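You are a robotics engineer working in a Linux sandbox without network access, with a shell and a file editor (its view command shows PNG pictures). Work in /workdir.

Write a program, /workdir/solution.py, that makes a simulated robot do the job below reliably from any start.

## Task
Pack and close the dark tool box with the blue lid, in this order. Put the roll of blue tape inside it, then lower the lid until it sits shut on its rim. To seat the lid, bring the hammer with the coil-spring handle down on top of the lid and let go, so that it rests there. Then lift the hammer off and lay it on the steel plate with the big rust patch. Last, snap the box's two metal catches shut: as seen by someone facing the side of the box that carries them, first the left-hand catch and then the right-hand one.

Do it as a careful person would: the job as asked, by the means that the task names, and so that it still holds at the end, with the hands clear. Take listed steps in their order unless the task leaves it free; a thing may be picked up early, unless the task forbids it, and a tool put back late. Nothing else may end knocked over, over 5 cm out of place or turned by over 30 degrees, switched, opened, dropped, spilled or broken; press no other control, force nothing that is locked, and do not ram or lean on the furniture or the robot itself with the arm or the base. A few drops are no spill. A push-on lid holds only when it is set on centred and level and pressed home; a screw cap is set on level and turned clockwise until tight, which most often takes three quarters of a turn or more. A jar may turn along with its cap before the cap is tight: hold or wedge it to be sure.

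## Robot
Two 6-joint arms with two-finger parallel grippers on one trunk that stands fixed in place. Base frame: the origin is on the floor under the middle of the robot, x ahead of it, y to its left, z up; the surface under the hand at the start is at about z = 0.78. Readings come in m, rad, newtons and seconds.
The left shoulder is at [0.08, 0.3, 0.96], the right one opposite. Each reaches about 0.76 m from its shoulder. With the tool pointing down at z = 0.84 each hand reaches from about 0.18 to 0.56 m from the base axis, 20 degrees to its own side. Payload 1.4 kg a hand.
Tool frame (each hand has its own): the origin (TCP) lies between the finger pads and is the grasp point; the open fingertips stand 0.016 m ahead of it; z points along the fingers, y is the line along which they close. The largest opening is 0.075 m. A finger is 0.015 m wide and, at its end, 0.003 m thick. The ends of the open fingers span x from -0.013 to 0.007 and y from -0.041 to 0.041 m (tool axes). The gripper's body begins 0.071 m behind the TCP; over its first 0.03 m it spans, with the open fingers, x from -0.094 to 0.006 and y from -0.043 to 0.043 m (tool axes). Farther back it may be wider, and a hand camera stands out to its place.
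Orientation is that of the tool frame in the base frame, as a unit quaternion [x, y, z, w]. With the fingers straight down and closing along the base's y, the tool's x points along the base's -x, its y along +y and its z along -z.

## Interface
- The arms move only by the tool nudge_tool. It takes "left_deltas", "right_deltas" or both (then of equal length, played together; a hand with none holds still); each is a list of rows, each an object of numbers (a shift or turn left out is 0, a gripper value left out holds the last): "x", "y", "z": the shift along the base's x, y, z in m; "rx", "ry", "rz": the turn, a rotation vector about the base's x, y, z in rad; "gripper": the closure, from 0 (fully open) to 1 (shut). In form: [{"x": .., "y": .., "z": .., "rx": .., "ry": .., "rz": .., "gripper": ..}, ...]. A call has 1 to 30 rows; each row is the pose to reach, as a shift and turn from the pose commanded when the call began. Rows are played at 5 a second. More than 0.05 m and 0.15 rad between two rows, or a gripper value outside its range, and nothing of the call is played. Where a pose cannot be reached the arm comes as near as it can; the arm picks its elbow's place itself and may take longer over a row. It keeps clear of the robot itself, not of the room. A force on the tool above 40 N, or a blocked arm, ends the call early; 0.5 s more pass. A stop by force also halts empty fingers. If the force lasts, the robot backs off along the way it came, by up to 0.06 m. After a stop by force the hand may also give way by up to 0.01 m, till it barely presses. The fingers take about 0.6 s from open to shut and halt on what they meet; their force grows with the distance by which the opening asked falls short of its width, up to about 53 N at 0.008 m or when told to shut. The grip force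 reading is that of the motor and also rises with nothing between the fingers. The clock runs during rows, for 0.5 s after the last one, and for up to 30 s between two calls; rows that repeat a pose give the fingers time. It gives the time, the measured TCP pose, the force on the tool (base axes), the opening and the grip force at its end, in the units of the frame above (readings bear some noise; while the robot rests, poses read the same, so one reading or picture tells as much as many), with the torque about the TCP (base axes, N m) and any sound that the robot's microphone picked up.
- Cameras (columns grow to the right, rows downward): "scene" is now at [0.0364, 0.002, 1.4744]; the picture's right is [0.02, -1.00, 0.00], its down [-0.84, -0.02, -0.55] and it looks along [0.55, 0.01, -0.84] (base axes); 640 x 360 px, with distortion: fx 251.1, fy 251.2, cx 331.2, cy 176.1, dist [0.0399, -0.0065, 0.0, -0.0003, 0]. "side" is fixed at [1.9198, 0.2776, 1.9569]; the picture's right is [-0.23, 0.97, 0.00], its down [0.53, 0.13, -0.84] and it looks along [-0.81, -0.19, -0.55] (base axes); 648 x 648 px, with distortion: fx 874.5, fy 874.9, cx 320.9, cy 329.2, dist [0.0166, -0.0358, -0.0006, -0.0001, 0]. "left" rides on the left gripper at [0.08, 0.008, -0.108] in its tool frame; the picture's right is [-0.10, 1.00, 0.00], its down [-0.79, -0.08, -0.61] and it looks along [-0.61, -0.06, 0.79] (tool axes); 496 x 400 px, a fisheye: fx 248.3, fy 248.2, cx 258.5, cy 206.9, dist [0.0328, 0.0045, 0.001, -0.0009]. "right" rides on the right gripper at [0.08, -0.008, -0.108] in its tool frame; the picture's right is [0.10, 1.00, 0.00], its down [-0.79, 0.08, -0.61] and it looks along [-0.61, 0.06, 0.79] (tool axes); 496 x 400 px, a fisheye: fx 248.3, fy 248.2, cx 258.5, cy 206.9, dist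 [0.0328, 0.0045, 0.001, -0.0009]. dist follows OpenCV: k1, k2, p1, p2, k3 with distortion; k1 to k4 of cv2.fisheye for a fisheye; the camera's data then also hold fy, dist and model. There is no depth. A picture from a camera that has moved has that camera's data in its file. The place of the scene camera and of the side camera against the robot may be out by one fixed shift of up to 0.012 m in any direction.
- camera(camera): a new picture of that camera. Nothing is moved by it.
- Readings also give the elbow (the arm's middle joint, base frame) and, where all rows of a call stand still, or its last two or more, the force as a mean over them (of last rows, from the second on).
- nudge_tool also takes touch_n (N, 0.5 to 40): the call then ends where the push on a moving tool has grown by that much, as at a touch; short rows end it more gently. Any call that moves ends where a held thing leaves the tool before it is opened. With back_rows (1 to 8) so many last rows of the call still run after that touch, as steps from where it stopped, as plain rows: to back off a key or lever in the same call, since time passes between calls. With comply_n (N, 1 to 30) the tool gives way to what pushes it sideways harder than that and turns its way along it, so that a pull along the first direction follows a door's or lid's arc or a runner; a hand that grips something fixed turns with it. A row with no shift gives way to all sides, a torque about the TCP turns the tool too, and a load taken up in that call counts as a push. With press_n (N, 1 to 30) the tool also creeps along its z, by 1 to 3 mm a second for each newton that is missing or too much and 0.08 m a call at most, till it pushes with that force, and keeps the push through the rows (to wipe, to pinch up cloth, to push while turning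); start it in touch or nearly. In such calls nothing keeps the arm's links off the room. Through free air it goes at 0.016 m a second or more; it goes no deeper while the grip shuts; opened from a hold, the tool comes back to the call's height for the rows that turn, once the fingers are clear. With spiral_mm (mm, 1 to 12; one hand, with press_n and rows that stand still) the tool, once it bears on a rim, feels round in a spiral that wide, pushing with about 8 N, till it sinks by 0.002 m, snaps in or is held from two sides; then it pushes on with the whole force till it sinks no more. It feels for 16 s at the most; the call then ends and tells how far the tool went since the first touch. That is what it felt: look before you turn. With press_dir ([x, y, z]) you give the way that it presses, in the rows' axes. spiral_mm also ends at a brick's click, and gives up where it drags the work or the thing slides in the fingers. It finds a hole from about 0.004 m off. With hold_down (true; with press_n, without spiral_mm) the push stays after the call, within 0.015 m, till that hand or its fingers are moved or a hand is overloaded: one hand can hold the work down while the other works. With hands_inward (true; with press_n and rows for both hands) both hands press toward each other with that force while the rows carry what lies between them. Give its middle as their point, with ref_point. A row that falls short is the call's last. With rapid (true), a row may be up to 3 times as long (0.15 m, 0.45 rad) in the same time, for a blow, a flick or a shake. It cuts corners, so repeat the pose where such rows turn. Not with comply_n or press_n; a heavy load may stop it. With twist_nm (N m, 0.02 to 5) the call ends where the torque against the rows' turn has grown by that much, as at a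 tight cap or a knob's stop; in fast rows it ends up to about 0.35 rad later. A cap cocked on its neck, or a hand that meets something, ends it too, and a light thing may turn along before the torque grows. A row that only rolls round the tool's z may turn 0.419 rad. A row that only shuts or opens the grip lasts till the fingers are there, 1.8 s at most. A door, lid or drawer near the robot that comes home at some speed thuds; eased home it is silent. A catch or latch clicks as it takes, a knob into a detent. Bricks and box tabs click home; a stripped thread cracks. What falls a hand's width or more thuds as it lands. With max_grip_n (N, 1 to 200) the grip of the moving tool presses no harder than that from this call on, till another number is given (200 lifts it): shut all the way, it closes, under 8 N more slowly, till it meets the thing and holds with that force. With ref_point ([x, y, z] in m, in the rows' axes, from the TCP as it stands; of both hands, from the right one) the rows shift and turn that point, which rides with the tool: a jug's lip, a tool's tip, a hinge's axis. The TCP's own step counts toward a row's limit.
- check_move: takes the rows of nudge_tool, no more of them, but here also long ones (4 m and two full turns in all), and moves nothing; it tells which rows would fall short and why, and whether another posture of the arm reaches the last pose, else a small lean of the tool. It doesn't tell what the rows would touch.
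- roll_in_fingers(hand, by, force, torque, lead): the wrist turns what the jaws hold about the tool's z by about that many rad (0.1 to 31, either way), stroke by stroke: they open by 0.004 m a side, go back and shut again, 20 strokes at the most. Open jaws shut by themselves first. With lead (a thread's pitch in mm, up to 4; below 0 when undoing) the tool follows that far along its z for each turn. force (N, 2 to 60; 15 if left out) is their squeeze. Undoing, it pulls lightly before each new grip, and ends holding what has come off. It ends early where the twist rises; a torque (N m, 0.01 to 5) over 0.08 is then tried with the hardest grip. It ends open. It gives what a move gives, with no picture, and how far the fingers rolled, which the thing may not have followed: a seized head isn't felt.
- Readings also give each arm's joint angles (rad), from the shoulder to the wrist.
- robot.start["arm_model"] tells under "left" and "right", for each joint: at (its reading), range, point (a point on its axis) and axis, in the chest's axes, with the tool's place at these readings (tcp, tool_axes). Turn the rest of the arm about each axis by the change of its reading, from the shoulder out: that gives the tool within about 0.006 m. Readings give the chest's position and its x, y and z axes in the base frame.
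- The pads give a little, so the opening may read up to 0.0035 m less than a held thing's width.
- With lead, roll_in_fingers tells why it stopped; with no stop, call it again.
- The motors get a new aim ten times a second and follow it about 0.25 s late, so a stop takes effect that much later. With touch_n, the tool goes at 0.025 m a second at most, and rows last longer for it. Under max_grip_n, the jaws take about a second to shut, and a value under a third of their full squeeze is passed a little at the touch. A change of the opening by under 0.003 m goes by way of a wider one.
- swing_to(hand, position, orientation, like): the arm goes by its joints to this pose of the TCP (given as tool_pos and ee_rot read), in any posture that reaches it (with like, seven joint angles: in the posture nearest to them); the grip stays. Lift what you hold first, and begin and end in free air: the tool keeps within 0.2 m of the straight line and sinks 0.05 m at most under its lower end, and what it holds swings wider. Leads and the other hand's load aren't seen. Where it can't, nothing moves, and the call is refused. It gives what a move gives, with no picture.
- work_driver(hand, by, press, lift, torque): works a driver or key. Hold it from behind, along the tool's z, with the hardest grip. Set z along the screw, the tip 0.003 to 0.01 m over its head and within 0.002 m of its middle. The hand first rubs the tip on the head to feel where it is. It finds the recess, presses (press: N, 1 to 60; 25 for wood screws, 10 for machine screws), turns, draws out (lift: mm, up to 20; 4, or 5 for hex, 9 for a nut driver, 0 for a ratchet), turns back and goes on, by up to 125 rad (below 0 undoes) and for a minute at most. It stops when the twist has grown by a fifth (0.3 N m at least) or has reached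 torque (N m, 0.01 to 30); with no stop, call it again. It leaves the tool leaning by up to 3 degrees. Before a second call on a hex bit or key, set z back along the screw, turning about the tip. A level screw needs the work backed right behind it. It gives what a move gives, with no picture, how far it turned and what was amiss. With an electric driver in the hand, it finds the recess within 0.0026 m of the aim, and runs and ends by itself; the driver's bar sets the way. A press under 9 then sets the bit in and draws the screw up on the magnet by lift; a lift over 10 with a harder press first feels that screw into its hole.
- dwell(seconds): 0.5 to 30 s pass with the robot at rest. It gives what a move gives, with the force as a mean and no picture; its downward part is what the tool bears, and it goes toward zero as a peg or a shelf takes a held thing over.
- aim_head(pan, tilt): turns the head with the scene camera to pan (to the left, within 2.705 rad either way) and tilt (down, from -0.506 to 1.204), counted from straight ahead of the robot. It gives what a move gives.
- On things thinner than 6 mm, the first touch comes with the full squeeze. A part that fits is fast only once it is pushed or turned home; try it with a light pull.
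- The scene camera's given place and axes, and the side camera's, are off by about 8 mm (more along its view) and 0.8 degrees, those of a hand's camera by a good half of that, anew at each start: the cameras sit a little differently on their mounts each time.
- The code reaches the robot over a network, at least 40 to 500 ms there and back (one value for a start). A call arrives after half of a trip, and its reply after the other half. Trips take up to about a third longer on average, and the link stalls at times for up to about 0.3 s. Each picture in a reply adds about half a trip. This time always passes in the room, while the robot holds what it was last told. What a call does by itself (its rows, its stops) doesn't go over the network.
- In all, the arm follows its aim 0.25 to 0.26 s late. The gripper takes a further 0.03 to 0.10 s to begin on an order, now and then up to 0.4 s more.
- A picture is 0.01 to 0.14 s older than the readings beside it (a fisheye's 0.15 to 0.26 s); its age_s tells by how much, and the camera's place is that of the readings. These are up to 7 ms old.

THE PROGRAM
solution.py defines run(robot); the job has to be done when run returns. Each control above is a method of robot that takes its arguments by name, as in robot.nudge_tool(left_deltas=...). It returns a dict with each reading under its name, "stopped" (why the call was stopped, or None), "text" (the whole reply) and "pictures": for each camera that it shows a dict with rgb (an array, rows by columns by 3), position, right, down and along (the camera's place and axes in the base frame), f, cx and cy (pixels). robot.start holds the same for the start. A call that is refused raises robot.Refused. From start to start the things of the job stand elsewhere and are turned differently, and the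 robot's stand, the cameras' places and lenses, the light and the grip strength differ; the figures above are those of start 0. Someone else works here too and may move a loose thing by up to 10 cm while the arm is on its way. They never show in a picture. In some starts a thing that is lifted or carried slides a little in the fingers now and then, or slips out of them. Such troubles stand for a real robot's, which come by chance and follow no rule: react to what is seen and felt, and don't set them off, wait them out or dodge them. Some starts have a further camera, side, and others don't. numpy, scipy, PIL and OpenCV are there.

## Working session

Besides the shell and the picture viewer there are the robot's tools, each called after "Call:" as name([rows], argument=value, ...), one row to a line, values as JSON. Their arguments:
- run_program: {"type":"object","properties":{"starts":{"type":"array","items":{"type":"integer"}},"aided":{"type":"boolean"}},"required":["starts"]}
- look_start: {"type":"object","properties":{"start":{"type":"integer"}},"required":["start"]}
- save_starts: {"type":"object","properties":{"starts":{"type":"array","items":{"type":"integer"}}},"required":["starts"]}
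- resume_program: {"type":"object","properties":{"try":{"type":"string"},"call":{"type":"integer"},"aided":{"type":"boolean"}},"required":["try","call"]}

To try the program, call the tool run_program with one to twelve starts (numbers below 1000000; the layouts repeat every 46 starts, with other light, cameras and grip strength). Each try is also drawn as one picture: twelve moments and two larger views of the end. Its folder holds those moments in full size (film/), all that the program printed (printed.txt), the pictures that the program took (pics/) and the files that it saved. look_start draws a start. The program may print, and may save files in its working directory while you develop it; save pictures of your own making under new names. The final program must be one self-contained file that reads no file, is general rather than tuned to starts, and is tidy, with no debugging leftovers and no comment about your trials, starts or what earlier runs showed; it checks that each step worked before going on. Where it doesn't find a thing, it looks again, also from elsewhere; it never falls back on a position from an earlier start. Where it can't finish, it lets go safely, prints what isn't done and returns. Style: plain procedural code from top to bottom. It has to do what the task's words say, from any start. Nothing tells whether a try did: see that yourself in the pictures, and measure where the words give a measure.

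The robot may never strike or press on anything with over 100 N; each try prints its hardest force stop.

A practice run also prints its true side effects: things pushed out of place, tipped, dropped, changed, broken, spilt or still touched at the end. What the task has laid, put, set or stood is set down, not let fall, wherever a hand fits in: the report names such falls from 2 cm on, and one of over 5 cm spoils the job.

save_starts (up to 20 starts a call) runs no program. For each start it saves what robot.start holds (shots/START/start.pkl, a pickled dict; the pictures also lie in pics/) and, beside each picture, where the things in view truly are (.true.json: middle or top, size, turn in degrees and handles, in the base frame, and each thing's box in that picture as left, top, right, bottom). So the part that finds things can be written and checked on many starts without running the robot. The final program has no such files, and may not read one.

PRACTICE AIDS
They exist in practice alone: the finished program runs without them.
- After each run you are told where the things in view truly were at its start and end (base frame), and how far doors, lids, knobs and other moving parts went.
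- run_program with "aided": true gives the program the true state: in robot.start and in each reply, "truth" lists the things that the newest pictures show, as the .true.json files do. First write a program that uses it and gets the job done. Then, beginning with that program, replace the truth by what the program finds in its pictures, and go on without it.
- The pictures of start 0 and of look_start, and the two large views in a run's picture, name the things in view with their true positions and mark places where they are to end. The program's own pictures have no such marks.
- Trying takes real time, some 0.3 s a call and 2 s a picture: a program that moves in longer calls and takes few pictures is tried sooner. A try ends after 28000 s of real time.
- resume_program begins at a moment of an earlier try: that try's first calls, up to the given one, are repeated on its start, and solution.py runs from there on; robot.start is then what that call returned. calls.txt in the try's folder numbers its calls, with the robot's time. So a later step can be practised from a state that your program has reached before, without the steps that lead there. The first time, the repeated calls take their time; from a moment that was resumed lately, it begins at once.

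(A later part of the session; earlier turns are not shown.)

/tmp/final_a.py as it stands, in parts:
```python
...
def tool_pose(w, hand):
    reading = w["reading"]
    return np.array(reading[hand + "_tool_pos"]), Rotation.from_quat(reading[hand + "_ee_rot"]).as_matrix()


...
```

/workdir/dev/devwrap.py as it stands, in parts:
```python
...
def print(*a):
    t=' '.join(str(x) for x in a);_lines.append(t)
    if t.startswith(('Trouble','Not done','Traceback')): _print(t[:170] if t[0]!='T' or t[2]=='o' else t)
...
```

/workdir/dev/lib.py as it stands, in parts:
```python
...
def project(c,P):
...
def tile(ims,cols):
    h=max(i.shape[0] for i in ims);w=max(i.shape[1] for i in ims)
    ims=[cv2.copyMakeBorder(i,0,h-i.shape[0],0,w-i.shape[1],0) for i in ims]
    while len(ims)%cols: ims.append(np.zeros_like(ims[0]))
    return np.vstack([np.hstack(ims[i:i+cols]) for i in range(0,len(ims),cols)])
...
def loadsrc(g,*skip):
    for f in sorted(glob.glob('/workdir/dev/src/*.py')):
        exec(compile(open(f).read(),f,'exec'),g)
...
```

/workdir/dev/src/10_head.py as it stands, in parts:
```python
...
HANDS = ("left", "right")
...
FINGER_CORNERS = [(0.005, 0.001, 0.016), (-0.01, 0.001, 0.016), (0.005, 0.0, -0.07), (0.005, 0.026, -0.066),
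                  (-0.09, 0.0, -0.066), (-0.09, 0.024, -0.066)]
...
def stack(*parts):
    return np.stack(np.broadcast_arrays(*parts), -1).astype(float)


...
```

```bash
cd /workdir && cat dev/src/50_motion.py dev/src/70_finding.py
```

```text
# ---------------------------------------------------------------- keeping clear

def block(pose, middle, half, rot=np.eye(3)):
    """An obstacle given in a thing's own frame, as (centre, axes, half size) in the base frame."""
    return to_base(pose, np.asarray(middle, float)), turn(2, pose[3]) @ rot, np.asarray(half, float)


def box_blocks(w, lid, without=()):
    """The box with its lid at an angle, hollow while it is open, and its open catches."""
    pose, (long, wide), high = w["box"], BOX_HALF + 0.002, BOX_HEIGHT / 2
    if lid > 1.0:
        blocks = [block(pose, [side * (long - 0.002), 0, high], [0.002, wide, high]) for side in (-1, 1)]
        blocks += [block(pose, [0, side * (wide - 0.002), high], [long, 0.002, high]) for side in (-1, 1)]
    else:
        blocks = [block(pose, [0, 0, high], [long, wide, high])]
    blocks.append(block(pose, on_lid(lid, [0, 0.106, LID_HEIGHT / 2]), [long, wide, LID_HEIGHT / 2], turn(0, lid)))
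    blocks.append(block(pose, on_lid(lid, BAR - [0, 0, 0.005]), [0.082, 0.01, 0.011], turn(0, lid)))
    blocks.append(block(pose, on_lid(lid, LIP), LIP_HALF, turn(0, lid)))
    return blocks + [block(pose, CATCH_PIVOTS[side] + OPEN_CATCH, OPEN_CATCH_HALF)
                     for side in w["open catches"] if side not in without]


def hammer_blocks(pose):
    return [block(pose, [0, 0, COIL_RADIUS], [0.142, COIL_RADIUS, COIL_RADIUS]),
            block(pose, [HEAD_AT, 0, HEAD_RADIUS], [HEAD_RADIUS, HEAD_HALF, HEAD_RADIUS])]


def obstacles(w, without=()):
    """All that the arms must keep clear of, but for the bench top."""
    blocks = [block(np.zeros(4), STAND, STAND_HALF), block(np.zeros(4), [-0.04, 0, 1.2], [0.03, 0.03, 0.35])]
    if w["box"] is None:
        blocks.append(block(np.zeros(4), [0.7, 0, BENCH], [0.4, 0.4, 0.33]))
    elif "box" not in without:
        blocks += box_blocks(w, w["lid"], without)
    if w["tape"] is not None and "tape" not in without:
        blocks.append(block(w["tape"], [0, 0, TAPE_HEIGHT / 2], [0.05, 0.05, TAPE_HEIGHT / 2]))
    if w["hammer"] is not None and "hammer" not in without:
        blocks += hammer_blocks(w["hammer"])
    return blocks


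def distance_to(blocks, points):
    """Signed distance from points to the nearest block."""
    flat = np.ascontiguousarray(points.reshape(-1, 3).T, np.float32)
    nearest = np.full(flat.shape[1], 9, np.float32)
    for centre, axes, half in blocks:
        out = np.abs(axes.T.astype(np.float32) @ flat - (centre @ axes).astype(np.float32)[:, None])
        out -= half.astype(np.float32)[:, None]
        beyond = excess(out)
        nearest = np.minimum(nearest, np.sqrt((beyond * beyond).sum(0)) + np.minimum(out.max(0), 0))
    return nearest.reshape(points.shape[:-1])


def room(w, hand, q):
    """The free distance round each ball of an arm and its load. The box, which is easily pushed, gets a wider berth."""
    centres, radii = arm_balls(hand, q, np.vstack([tool_balls(opening_now(w, hand)), *load_balls(w, hand)]))
    free = np.minimum(distance_to(obstacles(w, [w["held"] and w["held"][1]]), centres), centres[..., 2] - CLUTTER_TOP)
    if w["box"] is not None:
        free = np.minimum(free, distance_to(box_blocks(w, w["lid"]), centres) - 0.025)
    return free - radii


def joint_strain(q, slack=0.06):
    return np.sum(excess(JOINT_LOW + slack - q) + excess(q - JOINT_HIGH + slack), -1)


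def awkwardness(hand, tcp, rot, balls, blocks, doubt=0.0):
    """About 0 where the arm takes a pose with reach and room to spare, and over 1 where that is in doubt.

    The nearer a part is to the fingertips, the better its place is known and the less room it needs. Height above the
    bench is welcome too, for what else may lie there.
    """
    q, spare = joint_angles(hand, tcp, rot)
    centres, radii = arm_balls(hand, q, balls)
    height = centres[..., 2] - BENCH - radii
    free = np.minimum(distance_to(blocks, centres) - radii - doubt, height)
    back = np.r_[length(balls[:, :3]), np.full(12, 0.17)]
    lacking = np.max(np.clip(0.2 * back - 0.012, -0.01, 0.022) * np.where(back < 0.16, 0.8, 1) - free, -1)
    body = back > 0.06
    margins = stack(free[..., body].min(-1) / 0.02, height[..., body].min(-1) / 0.03, spare / 0.02)
    return (100 * excess(lacking) + 12 * joint_strain(q) + 100 * excess(0.012 - spare)
            + 0.3 * np.exp(-excess(margins)).sum(-1))


def plan_path(w, hand, start, goal):
    """A smooth way in joint angles that stays clear of the obstacles and above the clutter on the bench."""
    t = (1 - np.cos(np.linspace(0, np.pi, 28)))[:, None] / 2
    ends = room(w, hand, np.array([start, goal]))

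    def curve(bends, t):
        first, second = bends[:, None, :6], bends[:, None, 6:]
        return start + t * (goal - start) + 6.75 * t * (1 - t) * ((1 - t) * first + t * second)

    def lack(q):
        tcp = arm_frames(hand, q)["tcp"]
        wanted = np.minimum(ends[0] - 0.003 + 0.25 * length(tcp - tcp[:, :1])[..., None],
                            ends[1] - 0.003 + 0.25 * length(tcp - tcp[:, -1:])[..., None])
        short = np.minimum(wanted, 0.03) - room(w, hand, q)
        allowed = np.maximum(joint_strain(start, 0.03), joint_strain(goal, 0.03))
        straight = excess(min(start[2], goal[2], 0.5) - q[..., 2])
        return excess(short.max(-1)) + 0.1 * (excess(joint_strain(q, 0.03) - allowed) + straight)

    def cost(bends):
        q = curve(bends, t)
        short = lack(q)
        return length(np.diff(q, axis=1) * [2, 2, 1.5, 1, 1, 0.7]).sum(-1) + 200 * short.max(-1) + 15 * short.sum(-1)

    bends = np.zeros(12)
    for width in (0.45, 1.0):
        if lack(curve(bends[None], t)).max() > (0.002 if width < 1 else 0.008):
            bends = minimise(cost, np.full(12, -width), np.full(12, width), 50, 50, 300, guess=bends)[0]
    if lack(curve(bends[None], t)).max() > 0.03:
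        raise Unfinished("no clear way for the %s hand" % hand)
    return curve(bends[None], np.linspace(0, 1, 120)[:, None])[0]


# ---------------------------------------------------------------- moving

def nudge(w, hand, rows, **options):
    w["reading"] = w["robot"].nudge_tool(**{hand + "_deltas": rows}, **options)
    w["heard"] += w["reading"].get("heard") or ""
    if w["reading"]["stopped"]:
        raise Unfinished("the %s hand was stopped: %s" % (hand, w["reading"]["stopped"]))


def follow(w, hand, tcps, rots, speed):
    """Play a path of tool poses that begins where the hand is, easing in and out."""
    turns = Rotation.from_matrix(rots[1:] @ np.swapaxes(rots[:-1], 1, 2))
    pace = np.maximum(length(np.diff(tcps, axis=0)) / (speed / 5), turns.magnitude() / min(speed * 0.6 + 0.02, 0.125))
    ticks = np.r_[0, np.cumsum(pace + 1e-9)]
    steps = np.ones(int(ticks[-1]) + 3)
    steps[[0, -1]] = 0.4
    where = np.interp(np.cumsum(steps) / steps.sum() * ticks[-1], ticks, np.arange(len(ticks)))
    index = np.minimum(where.astype(int), len(tcps) - 2)
    part = (where - index)[:, None]
    points = tcps[index] + part * (tcps[index + 1] - tcps[index])
    poses = Rotation.from_rotvec(part * turns[index].as_rotvec()) * Rotation.from_matrix(rots[index])
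    origin, facing = tcps[0], Rotation.from_matrix(rots[0])
    for chunk in np.array_split(np.arange(len(points)), (len(points) + 29) // 30):
        deltas = np.c_[points[chunk] - origin, (poses[chunk] * facing.inv()).as_rotvec()]
        nudge(w, hand, [dict(zip(("x", "y", "z", "rx", "ry", "rz"), row)) for row in deltas.tolist()])
        origin, facing = points[chunk[-1]], poses[chunk[-1]]


def slide(w, hand, tcp, rot, speed=0.1, tolerance=1.0):
    """Move the tool in a straight line. Its soft joints fall short, so it is sent on till it is within a tolerance."""
    for _ in range(3):
        here, facing = tool_pose(w, hand)
        follow(w, hand, np.array([here, tcp]), np.array([facing, rot]), speed)
        if length(tool_pose(w, hand)[0] - tcp) < tolerance:
            break


def press(w, hand, force, seconds):
    """Creep down for a time, with no more than a force. Gives the tool's height then."""
    nudge(w, hand, [{}] * round(5 * seconds), press_n=force, press_dir=[0, 0, -1])
    return tool_pose(w, hand)[0][2]


def touch_down(w, hand, force, expected):
    """Sink until the tool bears on something. Tells whether that is about at the expected height."""
    height = press(w, hand, force, 1.6)
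    while height > expected - 0.03:
        before, height = height, press(w, hand, force, 1.0)
        if before - height < 0.002:
            break
    return abs(height - expected) < 0.027


def grip(w, hand, opening, force=200):
    """Move the fingers to an opening and give the one that they reach."""
    nudge(w, hand, [{"gripper": float(np.clip(1 - opening / FULL_OPENING, 0, 1))}], max_grip_n=force)
    return opening_now(w, hand)


def travel(w, hand, goal):
    """Take an arm, and what it holds, to joint angles by a clear way."""
    path = plan_path(w, hand, joints_now(w, hand), np.clip(goal, JOINT_LOW + 0.02, JOINT_HIGH - 0.02))
    frames = arm_frames(hand, path)
    follow(w, hand, frames["tcp"], frames["rot"], 0.22)


def parked(w, hand):
    return np.abs(joints_now(w, hand) - PARKED[hand]).max() < 0.25


def park(w, *hands):
    """Draw arms back to their own sides, high above the bench and out of the head camera's way."""
    for hand in hands:
        if not parked(w, hand):
            travel(w, hand, PARKED[hand])


def go(w, hand, tcp, rot):
    """Take one hand to a pose, with the other out of its way."""
    park(w, *(other for other in HANDS if other != hand))
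    travel(w, hand, joint_angles(hand, tcp, rot)[0])


# ---------------------------------------------------------------- finding things

def views(w):
    """Pictures of the bench for as long as more are wanted: from the head, turned several ways, then from the hands."""
    pan, tilt = w["robot"].start["head pan, tilt"]
    for aside in (0.0, 0.45, -0.45):
        if abs(w["reading"]["head pan, tilt"][0] - pan - aside) > 0.1:
            w["reading"] = w["robot"].aim_head(pan=pan + aside, tilt=tilt)
        yield look(w, "scene")
    for hand, side in zip(HANDS, (1, -1)):
        for x, y, height, pitch in ((0.22, 0.15, 0.3, 0.45), (0.22, 0.45, 0.3, 0.45), (0.42, 0.3, 0.37, 0.75)):
            go(w, hand, np.array([x, side * y, BENCH + height]), astride(0.0, pitch, 0.0))
            yield look(w, hand)


def find_box(w):
    """Find the box and the angle of its lid. Gives the picture that shows it."""
    for pic in views(w):
        fits = []
        for lid in sorted((0.0, 1.2, 1.4, 1.6, LID_OPEN), key=lambda angle: abs(angle - w["lid"])):
            if not fits or fits[0][1] < 0.8:
                fits.append((*fit_box(pic, spot_box(pic, lid), lid)[:2], lid))
        pose, score, lid = max(fits, key=lambda fit: fit[1])
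        if score > 0.6:
            w["box"], w["lid"] = np.r_[pose[:2], BENCH, pose[3]], lid
            return pic
    raise Unfinished("the tool box can't be found")


def find(w, name):
    """Find a loose thing, on the bench or in or on the box. Gives the picture that shows it.

    A doubtful find is taken only once other views have shown nothing better.
    """
    spot = {"tape": spot_tape, "hammer": spot_hammer, "plate": spot_plate}[name]
    finds = []
    for count, pic in enumerate(views(w)):
        finds.append((*spot(without_box(w, pic), np.array([0.52, 0, BENCH]), 0.7), pic))
        if name != "plate":
            level = BOX_FLOOR if w["lid"] > 0 else BOX_HEIGHT + LID_HEIGHT
            finds.append((*spot(pic, w["box"][:3] + level * Z, 0.2), pic))
        if w[name] is not None:
            pose, rating = spot(pic, w[name][:3], 0.04)
            finds.append((pose, rating + 0.2, pic))
        pose, rating, pic = max(finds, key=lambda found: found[1])
        if rating > max(0.8 - 0.05 * count, 0.6):
            w[name] = pose
            return pic
    raise Unfinished("the %s can't be found" % name)


def sight(w, camera, name, shift=0.018, reach=0.035):
    """Look closely at a thing whose place is known to within a shift. Gives the pose to aim that camera's hand at.

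    A thing seen beyond some reach from its place counts as moved, which calls for a new plan. With each mishap it gets
    likelier that the hand is off instead.
    """
    pic, believed = look(w, camera), w[name]
    on_box = over_box(w, believed, 0.02)
    if not on_box:
        pic = without_box(w, pic)
    edges_of, twist, enough = {"box": (partial(box_edges, lid=w["lid"]), 0.04, 0.45),
                               "tape": (tape_edges, 1e-4, 0.5),
                               "hammer": (partial(hammer_edges, on_box=on_box), 0.06, 0.45),
                               "plate": (plate_edges, 0.1, 0.6)}[name]
    lengthwise = shift / (3 if name == "hammer" else 1)     # a picture tells little of the place along a shaft
    guess = believed
    for _ in range(3):
        pose, score, _ = fit_edges(pic, guess, edges_of, [lengthwise, shift, 0.006, twist])
        last, guess = guess, np.r_[pose[:2], believed[2], pose[3]]
        if length(guess[:2] - last[:2]) < 1.3 * shift:
            break
    if score < enough or length(guess[:2] - believed[:2]) > reach + 0.008 * w["mishaps"]:
        raise Unfinished("the %s isn't where it was" % name)
    w[name] = guess
    return pose


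def sight_from_above(w, hand, name):
    """Look down at a loose thing. In the box the hand itself may hide it; it is then placed by the box."""
    if not over_box(w, w[name]) or w["lid"] == 0:
        return sight(w, hand, name)
    place = np.r_[to_own(w["box"], w[name][:3]), w[name][3] - w["box"][3]]
    return within(sight(w, hand, "box"), place)


def sight_past_load(w, hand, name):
    """Look at the box or the plate. Where the hand's load hides it, what the head has seen of it must serve."""
    try:
        return sight(w, hand, name, 0.01)
    except Unfinished:
        return sight(w, "scene", name) if name == "box" else w[name]


def get_bearings(w):
    """Find the box and clear the arms away. The box's shape, and a closer look, tell how the head's camera is off."""
    find_box(w)
    park(w, *HANDS)
    pic = find_box(w)
    from_head, _, change = fit_box(pic, w["box"], w["lid"])
    go(w, "left", to_base(from_head, np.array([-0.2, 0.13, 0.2])), astride(from_head[3] - 0.4, 0.5, 0.0))
    sight(w, "left", "box", reach=0.07)
    if pic["name"] == "scene":
        w["head turn"] += change[4:] @ pic["axes"]
        w["head shift"] += 0.7 * (w["box"][:3] + HAND_BIAS * Y - from_head[:3]) - change[2] * Z
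    park(w, "left")
```

```bash
cd /workdir && cat dev/src/80_steps.py; cat dev/devwrap.py; cat dev/viz2.py
```

```text
# ---------------------------------------------------------------- taking and putting

def check_held(w):
    hand, name, _ = w["held"]
    if not 0.5 < opening_now(w, hand) / THICKNESS[name] < 1.7:
        raise Unfinished("the %s isn't well between the fingers" % name)


def take(w, hand, name, hold):
    """Come down on a loose thing, looking on the way, grip it with the fingertips on its support, and lift it."""
    grip(w, hand, OPENING[name])
    go(w, hand, *poised(w, hand, w[name], hold))
    pose = sight_from_above(w, hand, name)
    try:
        slide(w, hand, *above(hand, pose, hold, 0.045), tolerance=0.012)
        pose = sight(w, hand, name, 0.008)
        tcp, rot = above(hand, pose, hold, 0.022)
        hold = hold[0], turn(2, -pose[3]) @ rot
        slide(w, hand, tcp, rot, tolerance=0.003)
        if not touch_down(w, hand, 3, tcp[2] - 0.022):
            raise Unfinished("the fingers didn't get down beside the %s" % name)
        grip(w, hand, THICKNESS[name] + 0.012)
        press(w, hand, 3, 0.8)
        if not 0.5 < grip(w, hand, 0.0) / THICKNESS[name] < 1.7:
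            raise Unfinished("the fingers missed the %s" % name)
        w["held"] = (hand, name, hold)
    finally:
        if w["held"] is None:
            grip(w, hand, OPENING[name])
        slide(w, hand, *poised(w, hand, pose, hold), tolerance=0.015)
    check_held(w)


def set_down(w, pose, hold, anywhere=False):
    """Lower what is held from above a pose until it bears there, let go, and rise again."""
    hand, name, _ = w["held"]
    tcp, rot = above(hand, pose, hold, 0.025)
    try:
        slide(w, hand, *above(hand, pose, hold, 0.055), tolerance=0.012)
        slide(w, hand, tcp, rot, tolerance=0.008)
        if not touch_down(w, hand, 7, tcp[2] - 0.025) and not anywhere:
            raise Unfinished("the %s didn't come to rest where it should" % name)
        if opening_now(w, hand) < SHUT_EMPTY:
            raise Unfinished("the %s has slipped from the fingers" % name)
        grip(w, hand, THICKNESS[name] + 0.018)
        w["held"], w["slipped"], w[name] = None, False, pose
    finally:
        slide(w, hand, *above(hand, pose, hold, 0.045))
        slide(w, hand, *poised(w, hand, pose, hold), tolerance=0.015)


def move(w, name, support, plan):
    """Take a loose thing to its place in the frame of the box or the plate. The hand stays above it."""
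    _, hand, hold, place, (point, rot) = plan
    take(w, hand, name, hold)
    final_hold = point, rot @ hold[1].T @ w["held"][2][1]     # the tool may have leant further than planned
    go(w, hand, *poised(w, hand, within(w[support], place), final_hold))
    check_held(w)
    set_down(w, within(sight_past_load(w, hand, support), place), final_hold)
    w[name] = within(w[support], place)                       # at its true height, without the hand's error


def recover(w):
    """After a mishap: set what is still held back where it came from, and draw the arms away."""
    if w["held"] is not None:
        hand, name, hold = w["held"]
        if grip(w, hand, 0.0) < SHUT_EMPTY:
            w["held"], w["slipped"] = None, True
        else:
            go(w, hand, *poised(w, hand, w[name], hold))
            set_down(w, w[name], hold, anywhere=True)
    park(w, *HANDS)


def to_be_taken_anew(w):
    """A thing that has slipped from the fingers isn't laid down, even if it fell into its place."""
    return w["slipped"] and w["mishaps"] < 5


# ---------------------------------------------------------------- the job

def pack_tape(w):
    """Put the roll on the floor of the box. The box's wall may hide it from the head there, so the hand looks."""
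    find_box(w)
    find(w, "tape")
    if not over_box(w, w["tape"]) or to_be_taken_anew(w):
        w["bench"] = to_base(w["tape"], ring(TAPE_OUTER, 0))
        plan = plan_tape(w)
        move(w, "tape", "box", plan)
        sight(w, plan.hand, "box")
        sight(w, plan.hand, "tape")
        park(w, plan.hand)
        if not over_box(w, w["tape"], 0.025 - TAPE_OUTER):
            raise Unfinished("the tape isn't in the box")


def swing_lid(w, box, choice, start, end, speed):
    tcps, rots = zip(*(lid_grip(box, angle, choice) for angle in np.linspace(start, end, 16)))
    follow(w, "right", np.array(tcps), np.array(rots), speed)


def shut_lid(w):
    """Ease the lid over its dead point with the fingers astride its bar, then grip the bar and lower it to the rim."""
    find_box(w)
    if w["lid"] == 0:
        return
    choice = plan_lid(w)[0]
    grip(w, "right", 0.055)
    tcp, rot = lid_grip(w["box"], w["lid"], choice)
    go(w, "right", tcp - STANDOFF * rot[:, 2], rot)
    box = sight(w, "right", "box")
    tcp, rot = lid_grip(box, w["lid"], choice)
    try:
        slide(w, "right", tcp - 0.03 * rot[:, 2], rot)
        slide(w, "right", tcp, rot, 0.05)
        ajar = min(LID_AJAR, w["lid"] - 0.05)
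        swing_lid(w, box, choice, w["lid"], ajar, 0.04)
        w["lid"] = ajar
        if not 0.015 < grip(w, "right", 0.0, 25) < 0.03:
            raise Unfinished("the lid's bar isn't between the fingers")
        for start, end, speed in ((ajar, 0.4, 0.06), (0.4, 0.2, 0.025), (0.2, -0.03, 0.008)):
            swing_lid(w, box, choice, start, end, speed)
        press(w, "right", 5, 1.2)
        w["lid"] = 0.0
    finally:
        grip(w, "right", 0.045)
        tcp, rot = tool_pose(w, "right")
        slide(w, "right", *backed_off("right", tcp, rot), tolerance=0.02)
    park(w, "right")
    find_box(w)
    if w["lid"] > 0:
        raise Unfinished("the lid isn't shut")


def find_hammer(w):
    """Draw the arms away and find the box and the hammer. Gives the picture that shows the hammer."""
    park(w, *HANDS)
    find_box(w)
    return find(w, "hammer")


def rests_on_lid(w):
    return w["hammer"][2] > BENCH + BOX_HEIGHT and over_box(w, to_base(w["hammer"], BALANCE_AT * X))


def seat_lid(w):
    """Rest the hammer on the lid. Where one grip won't serve from the bench to the lid, lay it down on the way."""
    clutter = clutter_near(without_box(w, find_hammer(w)), w["box"], w["hammer"])
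    if rests_on_lid(w) and not to_be_taken_anew(w):
        return
    plan = plan_seating(w)
    if plan.cost > 1.1:
        relay = plan_relay(w, clutter)
        if relay.cost < plan.cost - 0.3:
            move(w, "hammer", "box", relay)
            find_hammer(w)
            plan = plan_seating(w)
    move(w, "hammer", "box", plan)
    find_hammer(w)
    if not rests_on_lid(w):
        raise Unfinished("the hammer doesn't rest on the lid")


def lies_on_plate(w):
    """Whether the hammer's point of balance is well within the plate, and its middle too."""
    own = to_own(w["plate"], to_base(w["hammer"], np.array([BALANCE_AT * X, 0 * X])))
    return np.all(np.abs(own[:, :2]) < PLATE_HALF - np.array([[0.025], [0.008]]))


def lay_hammer(w):
    """Take the hammer off the lid and lay it on the plate."""
    find_hammer(w)
    clutter = clutter_near(without_box(w, find(w, "plate")), w["plate"], w["hammer"])
    if not lies_on_plate(w) or to_be_taken_anew(w):
        plan = plan_laying(w, clutter)
        if plan.cost > 2 and not rests_on_lid(w):
            seat_lid(w)                           # it has come to lie beyond the right hand's reach
            plan = plan_laying(w, clutter)
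        move(w, "hammer", "plate", plan)
        find_hammer(w)
        find(w, "plate")
        if not lies_on_plate(w):
            raise Unfinished("the hammer doesn't lie well on the plate")
    w["heard"] = ""


def push(w, hand, stroke, pushed):
    """Lead a hand's shut fingertips along a stroke at the box, till it ends, jams or brings a click.

    The soft wrist yields to what it pushes, so the tool is sent on a little at a time from where it has got to.
    Tells whether it got to the end.
    """
    choice, cost = plan_push(w, hand, stroke, pushed)
    if cost > 3:
        raise Unfinished("the %s hand can't get at the box" % hand)
    grip(w, hand, 0.0, 20)
    tcps, rot = push_poses(w["box"], stroke, choice)
    go(w, hand, tcps[0], rot)
    box = sight(w, hand, "box")
    tcps, rot = push_poses(box, stroke, plan_push({**w, "box": box}, hand, stroke, pushed, choice)[0])
    way = np.r_[0, np.cumsum(length(np.diff(tcps, axis=0)))]
    marks = stack(*(np.interp(np.linspace(0, way[-1], round(way[-1] / 0.006)), way, axis) for axis in tcps.T))
    slide(w, hand, marks[0], rot, tolerance=0.008)
    try:
        progress = []
        while "click" not in w["heard"] and len(progress) < 30:
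            gaps = length(marks - tool_pose(w, hand)[0])
            progress.append(gaps.argmin())
            if progress[-1] == len(marks) - 1:
                return True
            stalled = len(progress) > 7 and progress[-1] <= progress[-8]
            if stalled or w["reading"][hand + "_contact_force"][2] < -11 or gaps.min() > 0.035:
                break
            slide(w, hand, marks[min(progress[-1] + (2 if gaps.min() < 0.008 else 1), len(marks) - 1)], rot, 0.05)
        return False
    finally:
        outward = np.sign(stroke[0, 1]) * turn(2, box[3])[:, 1]
        slide(w, hand, level_with(tool_pose(w, hand)[0], rot, 0.05) + 0.025 * outward, rot, tolerance=0.015)


def face_catches(w):
    """If the left arm can't get square to the far catch, turn the box a little about its middle, end by end."""
    find_box(w)
    if w["box aim"] is None:
        w["box aim"] = plan_turning(w)
    for hand in ("right", "left") * 2:
        spot = TURNING_SPOTS[hand]
        depth = abs(spot[1]) - abs(to_own(w["box"], to_base(w["box aim"], spot))[1])
        if depth > 0.01:
            push(w, hand, np.array([spot, spot - np.sign(spot[1]) * (depth + 0.005) * Y]), "box")
            park(w, hand)
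            find_box(w)


def snap_catch(w, side):
    """Flip a catch up until it clicks."""
    if "click" not in w["heard"]:
        find_box(w)
        stroke = CATCH_PIVOTS[side] + CATCH_STROKE + w["leverage"] * Y
        w["leverage"] += 0.007                    # the next stroke runs farther out after a jam, and in after a miss
        if push(w, "left", stroke, side):
            w["leverage"] -= 0.013
    if "click" not in w["heard"]:
        raise Unfinished("the %s catch hasn't taken" % side)
    w["heard"], w["leverage"] = "", 0.0
    w["open catches"].remove(side)


def attempt(w, aim, step):
    """Do a step and tell whether it went well. Whatever goes wrong, the program must go on to let go safely."""
    try:
        step(w)
        return True
    except Exception as trouble:
        print("Trouble, trying to %s: %s" % (aim, trouble))
        return False


def run(robot):
    w = {"robot": robot, "reading": robot.start, "heard": "", "held": None, "slipped": False, "mishaps": 0,
         "head shift": np.zeros(3), "head turn": np.zeros(3),
         "box": None, "box aim": None, "tape": None, "hammer": None, "plate": None, "bench": np.zeros((0, 3)),
         "lid": LID_OPEN, "open catches": ["left", "right"], "leverage": 0.0}
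    steps = [("find the tool box", get_bearings), ("put the tape in the box", pack_tape), ("shut the lid", shut_lid),
             ("rest the hammer on the lid", seat_lid), ("lay the hammer on the plate", lay_hammer),
             ("get at the catches", face_catches), ("snap the left catch", partial(snap_catch, side="left")),
             ("snap the right catch", partial(snap_catch, side="right")), ("draw the hands clear", recover)]
    for index, (aim, step) in enumerate(steps):
        for mishaps in range(6):
            w["mishaps"] = mishaps
            if attempt(w, aim, step):
                print("Done:", aim)
                break
            for _ in range(3):
                if attempt(w, "let go and draw back", recover):
                    break
        else:
            print("Not done:", "; ".join(aim for aim, _ in steps[index:]))
            return


# ---------------------------------------------------------------- DEV
import pickle as _pk, time as _tm, traceback as _tb, copy as _cp
_CHEAT=False
def wrap(angle): return (angle + np.pi) % (2 * np.pi) - np.pi
_print=print;_lines=[]
def print(*a):
    t=' '.join(str(x) for x in a);_lines.append(t)
    if t.startswith(('Trouble','Not done','Traceback')): _print(t[:170] if t[0]!='T' or t[2]=='o' else t)
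class _Rec:
    def __init__(s,robot): s.r=robot;s.start=robot.start;s.Refused=robot.Refused;s.log=[];s.notes=[];s.T={};s.add('start',{},robot.start);s.t=0
    def add(s,n,k,r):
        for t in r.get('truth',[]): s.T[t['name']]=t
        r=dict(r);s.t=r.get('time',getattr(s,'t',0))
        if r.get('pictures'):
            r['pictures']={c:dict(p,rgb=None,png=cv2.imencode('.png',p['rgb'])[1]) for c,p in r['pictures'].items()}
        r.pop('arm_model',None)
        s.log.append((n,k,r))
    def __getattr__(s,n):
        def f(**k):
            r=getattr(s.r,n)(**k);s.add(n,k,r)
            extra={x:r[x] for x in r if x not in s.start and x not in ('taken','truth') and 'joints allow' not in x and 'mean force' not in x and 'the hardest at' not in str(r[x])}
            if r.get('stopped') or extra: print('   #%d'%(len(s.log)-1),(r.get('stopped') or '')[:90],*[str(v)[:110] for v in extra.values()])
            return r
        return f
    def save(s): open('dev.txt','w').write('\n'.join(_lines)+'\n');_pk.dump(s.log,open('log.pkl','wb'));_pk.dump(s.notes,open('notes.pkl','wb'))
_NAMES={'tape':'masking tape','hammer':'chipping hammer','plate':'rusty base plate','box':'tool box'}
def _true(w,name):
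    T=w['robot'].T;t=T.get(_NAMES[name])
    if t is None: return None
    if name=='box': return np.array([*t['centre'][:2],BENCH,wrap(np.radians(t['yaw']+180))])
    return np.array([*t['centre'][:2],BENCH+(BOX_HEIGHT+LID_HEIGHT if t['centre'][2]>0.94 else 0),0 if name=='tape' else np.radians(t['yaw'])])
def _err(w,name,pose):
    t=_true(w,name)
    if t is None or pose is None: return None
    e=pose-t;per=np.pi if name=='plate' else 2*np.pi;e[3]=0 if name=='tape' else (e[3]+per/2)%per-per/2
    return np.round(e*[1000,1000,1000,57.3]).astype(int)
def _at(w): return '#%d t%.0f'%(len(w['robot'].log)-1,w['robot'].t)
_scores=[]
def _spy(name):
    f=globals()[name]
    def g(*a,**k):
        r=f(*a,**k);_scores.append(round(float(r[1]),2));return r
    globals()[name]=g
for _n in ('fit_edges','spot_tape','spot_hammer','spot_plate'): _spy(_n)
def _state(w): return _cp.deepcopy({k:v for k,v in w.items() if k not in('robot','reading')})
_look=look
def look(w,name):
    p=_look(w,name);w['robot'].notes.append((len(w['robot'].log)-1,_doing[0],_state(w)));return p
_doing=['']
def _seeing(fn,name_of):
    f=globals()[fn]
    def g(w,*a,**k):
        name=name_of(a);_scores.clear();bad=None;r=None;_doing[0]=(fn,name,*a[:1])
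        try: r=f(w,*a,**k)
        except Unfinished as e: bad=e
        pose=r if fn=='sight' else w[name];e=None if bad else _err(w,name,pose);_doing[0]=''
        print('  ',_at(w),fn,*a,_scores,'FAILED' if bad else ('err %s'%e if e is not None else 'at %s'%pose),'lid %.2f'%w['lid'] if name=='box' else '')
        if _CHEAT and (bad or (e is not None and np.abs(e[:2]).max()>(35 if fn=="sight" else 45))) and _true(w,name) is not None:
            print('     (truth used)');w[name]=_true(w,name);return w[name] if fn=='sight' else look(w,'scene')
        if bad: raise bad
        return r
    globals()[fn]=g
_seeing('sight',lambda a:a[1]);_seeing('find',lambda a:a[0]);_seeing('find_box',lambda a:'box')
def _plan(fn):
    f=globals()[fn]
    def g(w,*a):
        t=_tm.process_time();r=f(w,*a)
        print('  ',fn,'%.0fs'%(_tm.process_time()-t),*(['%.2f'%r[0],r[1],'hold',r[2][0],r[2][1][:,2],'place',r[3]] if len(r)>2 else ['%.2f'%r[1],r[0]]));return r
    globals()[fn]=g
for _n in ('plan_relay','plan_tape','plan_seating','plan_laying','plan_lid','plan_push'): _plan(_n)
_press=press
_td=touch_down
def touch_down(w,hand,force,expected):
    a=tool_pose(w,hand)[0];n=len(w['robot'].log);r=_td(w,hand,force,expected);b=tool_pose(w,hand)[0]
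    print('  ',_at(w),'touch',force,'calls',len(w['robot'].log)-n,'moved',np.round((b-a)*1000),'z %.4f'%b[2],'above %.0f'%((b[2]-expected)*1000));return r
_grip=grip
def grip(w,hand,opening,*a):
    r=_grip(w,hand,opening,*a)
    if opening==0: print('  ',_at(w),'shut',hand,r)
    return r
_push=push
def push(w,hand,stroke,choice):
    n=len(w['robot'].log)
    r=None
    try: r=_push(w,hand,stroke,choice);return r
    finally: print('  ',_at(w),'push calls',len(w['robot'].log)-n,'heard',w['heard'],'end',r,'stroke y %.3f'%stroke[0][1])
_pp=plan_path
def plan_path(w,hand,start,goal):
    t=_tm.process_time();r=_pp(w,hand,start,goal);t=_tm.process_time()-t
    if t>2.5: print('  ',_at(w),'path %.1fs'%t)
    return r
_att=attempt
def attempt(w,aim,step):
    def s(w):
        try: step(w)
        except Exception as e:
            if not isinstance(e,(Unfinished,w['robot'].Refused)): print(_tb.format_exc())
            raise
    return _att(w,aim,s)
_run=run
def run(robot):
    np.set_printoptions(precision=3,suppress=True,linewidth=160)
    rec=_Rec(robot)
    try: _run(rec)
    except Exception: print(_tb.format_exc())
    finally: rec.save()
import sys; sys.path.insert(0,'/workdir/dev')
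from lib import *
loadsrc(globals());exec(open('/workdir/dev/viz.py').read())
np.set_printoptions(precision=2,suppress=True,linewidth=250)
NAMES={'tape':'masking tape','hammer':'chipping hammer','plate':'rusty base plate','box':'tool box'}
def looks(path):
    "yield (index, doing, w, raw picture, truth) for each look of a logged run"
    log=pickle.load(open(path+'/log.pkl','rb'));notes={i:(d,s) for i,d,s in pickle.load(open(path+'/notes.pkl','rb'))};T={};reading=None
    for i,(n,k,r) in enumerate(log):
        if 'left_tool_pos' in r: reading=r
        for t in r.get('truth',[]): T[t['name']]=t
        if i in notes:
            d,s=notes[i];w={'head shift':s.get('drift'),'head turn':np.zeros(3),'mishaps':0,**s,'reading':reading};p=dict(r['pictures'][k['camera']]);p['rgb']=cv2.imdecode(p['png'],1);p['name']=k['camera']
            yield i,d,w,p,dict(T)
def true_of(T,name):
    t=T.get(NAMES[name])
    if t is None: return None
    if name=='box': return np.array([*t['centre'][:2],BENCH,wrap(np.radians(t['yaw']+180))])
    return np.array([*t['centre'][:2],BENCH+(BOX_HEIGHT+LID_HEIGHT if t['centre'][2]>0.94 else 0),0 if name=='tape' else np.radians(t['yaw'])])
def err_of(T,name,pose):
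    t=true_of(T,name)
    if t is None: return np.zeros(4,int)
    e=pose-t;per=np.pi if name=='plate' else 2*np.pi;e[3]=0 if name=='tape' else (e[3]+per/2)%per-per/2
    return np.round(e*[1000,1000,1000,57.3]).astype(int)
_fe=fit_edges;last={}
def fit_edges(pic,pose,edges_of,*a,**k):
    r=_fe(pic,pose,edges_of,*a,**k);last.update(pic=pic,pose=pose,edges_of=edges_of,r=r);return r
def replay(w,p,name,*a):
    global look
    look=lambda w,n:prepare(w,n,p)
    try: return sight(dict(w),p["name"],name,*a)
    except Unfinished: return None
if __name__=='__main__':
    ims=[];want=sys.argv[1].split(',')
    for path in sys.argv[2:]:
        for i,d,w,p,T in looks(path):
            if d and d[0]=='sight' and (d[1] in want or str(i) in want):
                replay(w,p,d[1]);r=last['r']
                ims.append(label(draw_fit(last['pic'],last['pose'],r[2],last['edges_of'],1.0),'%s #%d %.2f %s'%(path.split('/')[-1],i,r[1],err_of(T,d[1],r[0]))))
    cv2.imwrite('/workdir/dev/m0.png',tile(ims,4))
```

```bash
cd /workdir && cat dev/lib.py | head -60; cat dev/viz.py | head -50; ls shots | wc -l; ls runs/*/log.pkl | wc -l; ls runs/024_start803193 runs/024_start803193/pics | head -40; sed -n 1,80p dev/src/60_plans.py
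```

```text
import json,pickle,glob,numpy as np,cv2
from scipy.spatial.transform import Rotation as Rot
def truth(s):
    T={}
    for f in sorted(glob.glob(f'/workdir/shots/{s}/pics/*.true.json')):
        for t in json.load(open(f))['things']: T.setdefault(t['name'],t)
    return T
def start(s): return pickle.load(open(f'/workdir/shots/{s}/start.pkl','rb'))
def project(c,P):
    P=np.asarray(P,float); d=P-np.asarray(c['position'])
    x=d@np.asarray(c['right']);y=d@np.asarray(c['down']);z=d@np.asarray(c['along'])
    k=c['dist']
    if c['model']=='fisheye':
        r=np.hypot(x,y)+1e-12; t=np.arctan2(r,z);t2=t*t
        s=t*(1+t2*(k[0]+t2*(k[1]+t2*(k[2]+t2*k[3]))))/r; a=x*s;b=y*s
    else:
        x=x/z;y=y/z;r2=x*x+y*y;s=1+r2*(k[0]+r2*(k[1]+r2*k[4]))
        a=x*s+2*k[2]*x*y+k[3]*(r2+2*x*x);b=y*s+k[2]*(r2+2*y*y)+2*k[3]*x*y
    return np.stack([c['f']*a+c['cx'],c['fy']*b+c['cy']],-1)
def loadpic(path):
    c=json.load(open(path.replace('.png','.json')))
    c['rgb']=cv2.imread(path)[:,:,::-1].copy()
    for k in ('position','right','down','along','dist'): c[k]=np.array(c[k])
    return c
def rect(c,o,e1,e2,r1,r2,res,grid=0.02,g=0.7):
    a=np.arange(r1[0],r1[1],res);b=np.arange(r2[1],r2[0],-res)
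    A,B=np.meshgrid(a,b)
    uv=project(c,np.asarray(o)+A[...,None]*np.asarray(e1)+B[...,None]*np.asarray(e2)).astype(np.float32)
    im=cv2.remap(np.ascontiguousarray(c['rgb'][:,:,::-1]),uv[...,0],uv[...,1],cv2.INTER_CUBIC)
    im=np.clip(255*(im/255.)**g,0,255).astype(np.uint8)
    if grid:
        for x in np.arange(np.ceil(r1[0]/grid),r1[1]/grid):
            for y in np.arange(np.ceil(r2[0]/grid),r2[1]/grid):
                cv2.circle(im,(int(round((x*grid-r1[0])/res)),int(round((r2[1]-y*grid)/res))),3 if (x%5==0 and y%5==0) else 1,(0,0,255) if x==0 or y==0 else (0,255,255),-1)
    return im
def boxframe(T):
    b=T['tool box'];y=np.radians(b['yaw']+180)
    l=T['tool box lid']
    d=np.array(b['centre'][:2])-np.array(l['pivot'][:2])
    if 'left tool box catch' in T and 'right tool box catch' in T:
        d=np.array(T['left tool box catch']['pivot'])-np.array(T['right tool box catch']['pivot']); y=np.arctan2(d[1],d[0])
    return np.array([b['centre'][0],b['centre'][1],0]),np.array([np.cos(y),np.sin(y),0]),np.array([-np.sin(y),np.cos(y),0])
def tile(ims,cols):
    h=max(i.shape[0] for i in ims);w=max(i.shape[1] for i in ims)
    ims=[cv2.copyMakeBorder(i,0,h-i.shape[0],0,w-i.shape[1],0) for i in ims]
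    while len(ims)%cols: ims.append(np.zeros_like(ims[0]))
    return np.vstack([np.hstack(ims[i:i+cols]) for i in range(0,len(ims),cols)])
from scipy.optimize import least_squares
import itertools
def moved_cam(c,x,about=None):
    R=Rot.from_rotvec(x[3:6]).as_matrix();c=dict(c)
    p=np.array(c['position']);a=p if about is None else np.array(about)
    c['position']=a+R@(p-a)+x[:3]
    for k in ('right','down','along'): c[k]=R@np.array(c[k])
    return c
def corners(t):
    y=np.radians(t['yaw']);R=Rot.from_euler('z',y).as_matrix()
    return np.array(t['centre'])+(np.array(list(itertools.product((-.5,.5),repeat=3)))*t['size'])@R.T
def truecam(c,things,about=None,verbose=False):
    ts=[t for t in things if 'box' in t and 'size' in t and t['tilt'] in (0,1,2,180)]
def draw_fit(pic,pose,change,edges_of,k=1.5,g=0.7,mask=True):
    im=np.clip(255*(pic['rgb'][:,:,::-1]/255.)**g,0,255).astype(np.uint8)
    if mask:
        cs,_=cv2.findContours(pic['free'].astype(np.uint8),cv2.RETR_LIST,cv2.CHAIN_APPROX_NONE);im=np.ascontiguousarray(im);cv2.drawContours(im,cs,-1,(255,0,255),1)
    im=cv2.resize(im,None,fx=k,fy=k,interpolation=cv2.INTER_CUBIC)
    seen=pose+change[:4]*[1,1,-1,1]
    eye=pic['pivot']+Rotation.from_rotvec(change[4:]).apply(pic['position']-pic['pivot'])
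    e=edges_of(to_own(seen,eye),5/pic['f'])
    for p in place_in_view(pic,pose,e[:,:3],change[None])[0]:
        cv2.circle(im,(int((p[0]+.5)*k),int((p[1]+.5)*k)),1,(0,255,0),-1)
    return im
def label(im,t):
    cv2.putText(im,t,(3,16),0,0.55,(0,255,255),1);return im
def run_pics(path):
    "yield (index, w, pic, truth) for each picture of a logged run"
    log=pickle.load(open(path+'/log.pkl','rb'));w={};T={}
    for i,(n,k,r) in enumerate(log):
        if r is None: continue
        if 'left_tool_pos' in r: w['reading']=r
        for t in r.get('truth',[]): T[t['name']]=t
        if n=='camera' and k['camera']!='side':
            p=dict(r['pictures'][k['camera']])
            if p.get('rgb') is None: p['rgb']=cv2.imdecode(p['png'],1)
            yield i,w,prepare(w,k['camera'],p),dict(T)
def draw_pose(pic,pose,edges_of,k=1.0,im=None):
    return draw_fit(pic,pose,np.zeros(7),edges_of,k)
60
95
runs/024_start803193:
calls.txt
dev.txt
film
film.png
log.pkl
notes.pkl
pics
printed.txt
solution.py

runs/024_start803193/pics:
000_left.json
000_left.png
000_right.json
000_right.png
000_scene.json
000_scene.png
000_side.json
000_side.png
001_scene.json
001_scene.png
005_scene.json
005_scene.png
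008_left.json
008_left.png
011_scene.json
011_scene.png
012_scene.json
012_scene.png
016_right.json
016_right.png
018_right.json
018_right.png
031_right.json
031_right.png
041_right.json
041_right.png
042_right.json
042_right.png


# ---------------------------------------------------------------- choosing grips and places

def astride(heading, pitch, tilt):
    """The tool with its fingers on either side of a level bar: pitched towards the bar's heading, tilted about it."""
    return turn(2, heading) @ turn(0, tilt) @ turn(1, -pitch) @ DOWN


def hold_of(name, choice):
    """The tool's place and axes in a loose thing's own frame, with the fingertips down on what the thing lies on.

    The choice for the tape holds side, pitch and heading; for the hammer it holds side, pitch, tilt and place.
    """
    side = np.where(choice[..., 0] < 0, -1, 1)
    if name == "tape":
        rot = astride(choice[..., 2], choice[..., 1], 0.0)
        return side[..., None] * (TAPE_OUTER + TAPE_INNER) / 2 * rot[..., 1] + 0.017 * Z, rot
    rot = astride(np.where(side < 0, np.pi, 0), choice[..., 1], choice[..., 2])
    return stack(choice[..., 3], 0, SHAFT_HEIGHT) - (0.005 + 0.006 * np.abs(choice[..., 2:3])) * rot[..., 2], rot


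def tool_at(pose, hold):
    return to_base(pose, hold[0]), turn(2, pose[..., 3]) @ hold[1]


def backed_off(hand, tcp, rot):
    """The tool's pose once it is drawn out along its fingers, and somewhat upward."""
    return raised(hand, tcp - 0.04 * rot[:, 2], rot, 0.05)


def level_with(tcp, rot, by):
    """A point behind the tool at the same height."""
    return tcp - by * unit(rot[..., 2] * [1, 1, 0])


def over_box(w, pose, margin=0.0):
    return np.all(np.abs(to_own(w["box"], pose[..., :3])[..., :2]) < BOX_HALF + margin, -1)


def headroom(w, pose):
    """How far a thing at a pose is lifted before it is carried: off the lid, out of the box, or off the bench."""
    return np.where(pose[..., 2] > BENCH + BOX_HEIGHT, 0.065, np.where(over_box(w, pose), BOX_HEIGHT + 0.03, 0.085))


def above(hand, pose, hold, rise):
    """The tool's pose at a height over a hold on a thing, leant further where the elbow would straighten.

    A straight arm can't tell the forces on it.
    """
    tcp, rot = raised(hand, *tool_at(pose, hold), rise)
    rots = leant(hand, tcp, rot, np.linspace(0, 0.2, 21))
    return tcp, rots[np.minimum(joint_angles(hand, tcp, rots)[1], 0.018).argmax()]


def poised(w, hand, pose, hold):
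    """The tool's pose at full headroom over a hold on a thing."""
    return above(hand, pose, hold, headroom(w, pose))


def leant(hand, tcp, rot, angle):
    """The tool's axes when it leans away from the shoulder by an angle, which eases the reach."""
    lean = angle[..., None] * unit(np.cross(tcp - ARM_ROOT[hand], Z))
    return Rotation.from_rotvec(lean.reshape(-1, 3)).as_matrix().reshape(lean.shape + (3,)) @ rot


def raised(hand, tcp, rot, rise):
    """A pose of the tool above another. Higher up it leans more."""
    rise = np.asarray(rise)
    return tcp + rise[..., None] * Z, leant(hand, tcp, rot, 2.2 * excess(rise - 0.025))


def visit_cost(w, hand, pose, hold, blocks, opening):
    """How awkward it is to come down to a hold on a thing at a pose. The top is reached before the hand has looked."""
    tcp, rot = tool_at(pose, hold)
    rises = np.array([[0.0], [0.025], [0.06], [1.0]]).clip(0, headroom(w, pose))
    doubts = np.array([0, 0, 0, 0.012])[:, None, None]
    return awkwardness(hand, *raised(hand, tcp, rot, rises), tool_balls(opening), blocks, doubts).max(0)
```

```bash
cd /workdir && cat > dev/t_fing.py <<'EOF'
import sys; sys.path.insert(0,'/workdir/dev')
from lib import *
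loadsrc(globals())
np.set_printoptions(precision=4,suppress=True,linewidth=200)
ims=[]
for path in sys.argv[1:]:
    log=pickle.load(open(path+'/log.pkl','rb'));r=log[0][2]
    for hand in HANDS:
        p=dict(r['pictures'][hand]);p['rgb']=cv2.imdecode(p['png'],1)
        w={'reading':r,'held':None}
        tcp,rot=tool_pose(w,hand)
        p['axes']=np.stack([p['right'],p['down'],p['along']],-1)
        print(path,hand,(p['position']-tcp)@rot,(rot.T@p['axes']).ravel(),p['f'],p['cx'],p['cy'],r[hand+'_width'])
        im=np.clip(255*(p['rgb'][:,:,::-1]/255.)**0.6,0,255).astype(np.uint8).copy()
        half=r[hand+'_width']/2
        for s in (1,-1):
            for x,y,z in FINGER_CORNERS:
                u=project(p,tcp+rot@np.array([x,s*(half+y),z]));cv2.circle(im,(int(u[0]),int(u[1])),2,(0,255,0),-1)
        cv2.putText(im,path.split('/')[-1]+' '+hand,(3,16),0,0.55,(0,255,255),1)
        ims.append(im)
cv2.imwrite('dev/m0.png',tile(ims,4))
EOF
python3 dev/t_fing.py runs/024_start803193 runs/024_start21203 runs/022_start273 runs/022_start324 runs/022_start370 runs/022_start443
```

```text
runs/024_start803193 left [ 0.0777  0.007  -0.1079] [-0.0996 -0.7873 -0.6084  0.995  -0.0783 -0.0617  0.001  -0.6115  0.7913] 248.3 258.5 206.9 0.075
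runs/024_start803193 right [ 0.0797 -0.0078 -0.1085] [ 0.0958 -0.7871 -0.6094  0.9954  0.0757  0.0587 -0.0001 -0.6122  0.7907] 248.3 258.5 206.9 0.0752
runs/024_start21203 left [ 0.0796  0.0059 -0.1076] [-0.0967 -0.7852 -0.6115  0.9953 -0.0753 -0.0607  0.0016 -0.6145  0.7889] 248.3 258.5 206.9 0.0751
runs/024_start21203 right [ 0.0796 -0.0078 -0.1084] [ 0.0988 -0.786  -0.6103  0.9951  0.0792  0.059   0.0019 -0.6131  0.79  ] 248.3 258.5 206.9 0.075
runs/022_start273 left [ 0.0785  0.0087 -0.1078] [-0.0968 -0.7869 -0.6095  0.9953 -0.0749 -0.0613  0.0026 -0.6126  0.7904] 248.3 258.5 206.9 0.0752
runs/022_start273 right [ 0.0793 -0.0078 -0.1084] [ 0.0983 -0.7869 -0.6092  0.9952  0.0793  0.0582  0.0025 -0.612   0.7908] 248.3 258.5 206.9 0.075
runs/022_start324 left [ 0.0805  0.0094 -0.1082] [-0.0978 -0.788  -0.6078  0.9952 -0.0777 -0.0593 -0.0004 -0.6106  0.7919] 248.3 258.5 206.9 0.0751
runs/022_start324 right [ 0.0799 -0.0077 -0.1084] [ 0.0968 -0.7876 -0.6086  0.9953  0.0758  0.0603 -0.0013 -0.6116  0.7912] 248.3 258.5 206.9 0.0752
runs/022_start370 left [ 0.0802  0.0065 -0.108 ] [-0.0952 -0.7878 -0.6085  0.9954 -0.0744 -0.0595  0.0016 -0.6114  0.7913] 248.3 258.5 206.9 0.0749
runs/022_start370 right [ 0.0798 -0.0082 -0.1084] [ 0.0993 -0.7872 -0.6087  0.9951  0.079   0.0602  0.0008 -0.6116  0.7912] 248.3 258.5 206.9 0.0751
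runs/022_start443 left [ 0.0784  0.0073 -0.1077] [-0.0998 -0.7861 -0.61    0.995  -0.0797 -0.0601 -0.0015 -0.6129  0.7902] 248.3 258.5 206.9 0.075
runs/022_start443 right [ 0.0798 -0.0078 -0.1085] [ 0.095  -0.7879 -0.6084  0.9955  0.074   0.0596 -0.0019 -0.6112  0.7914] 248.3 258.5 206.9 0.0747
```

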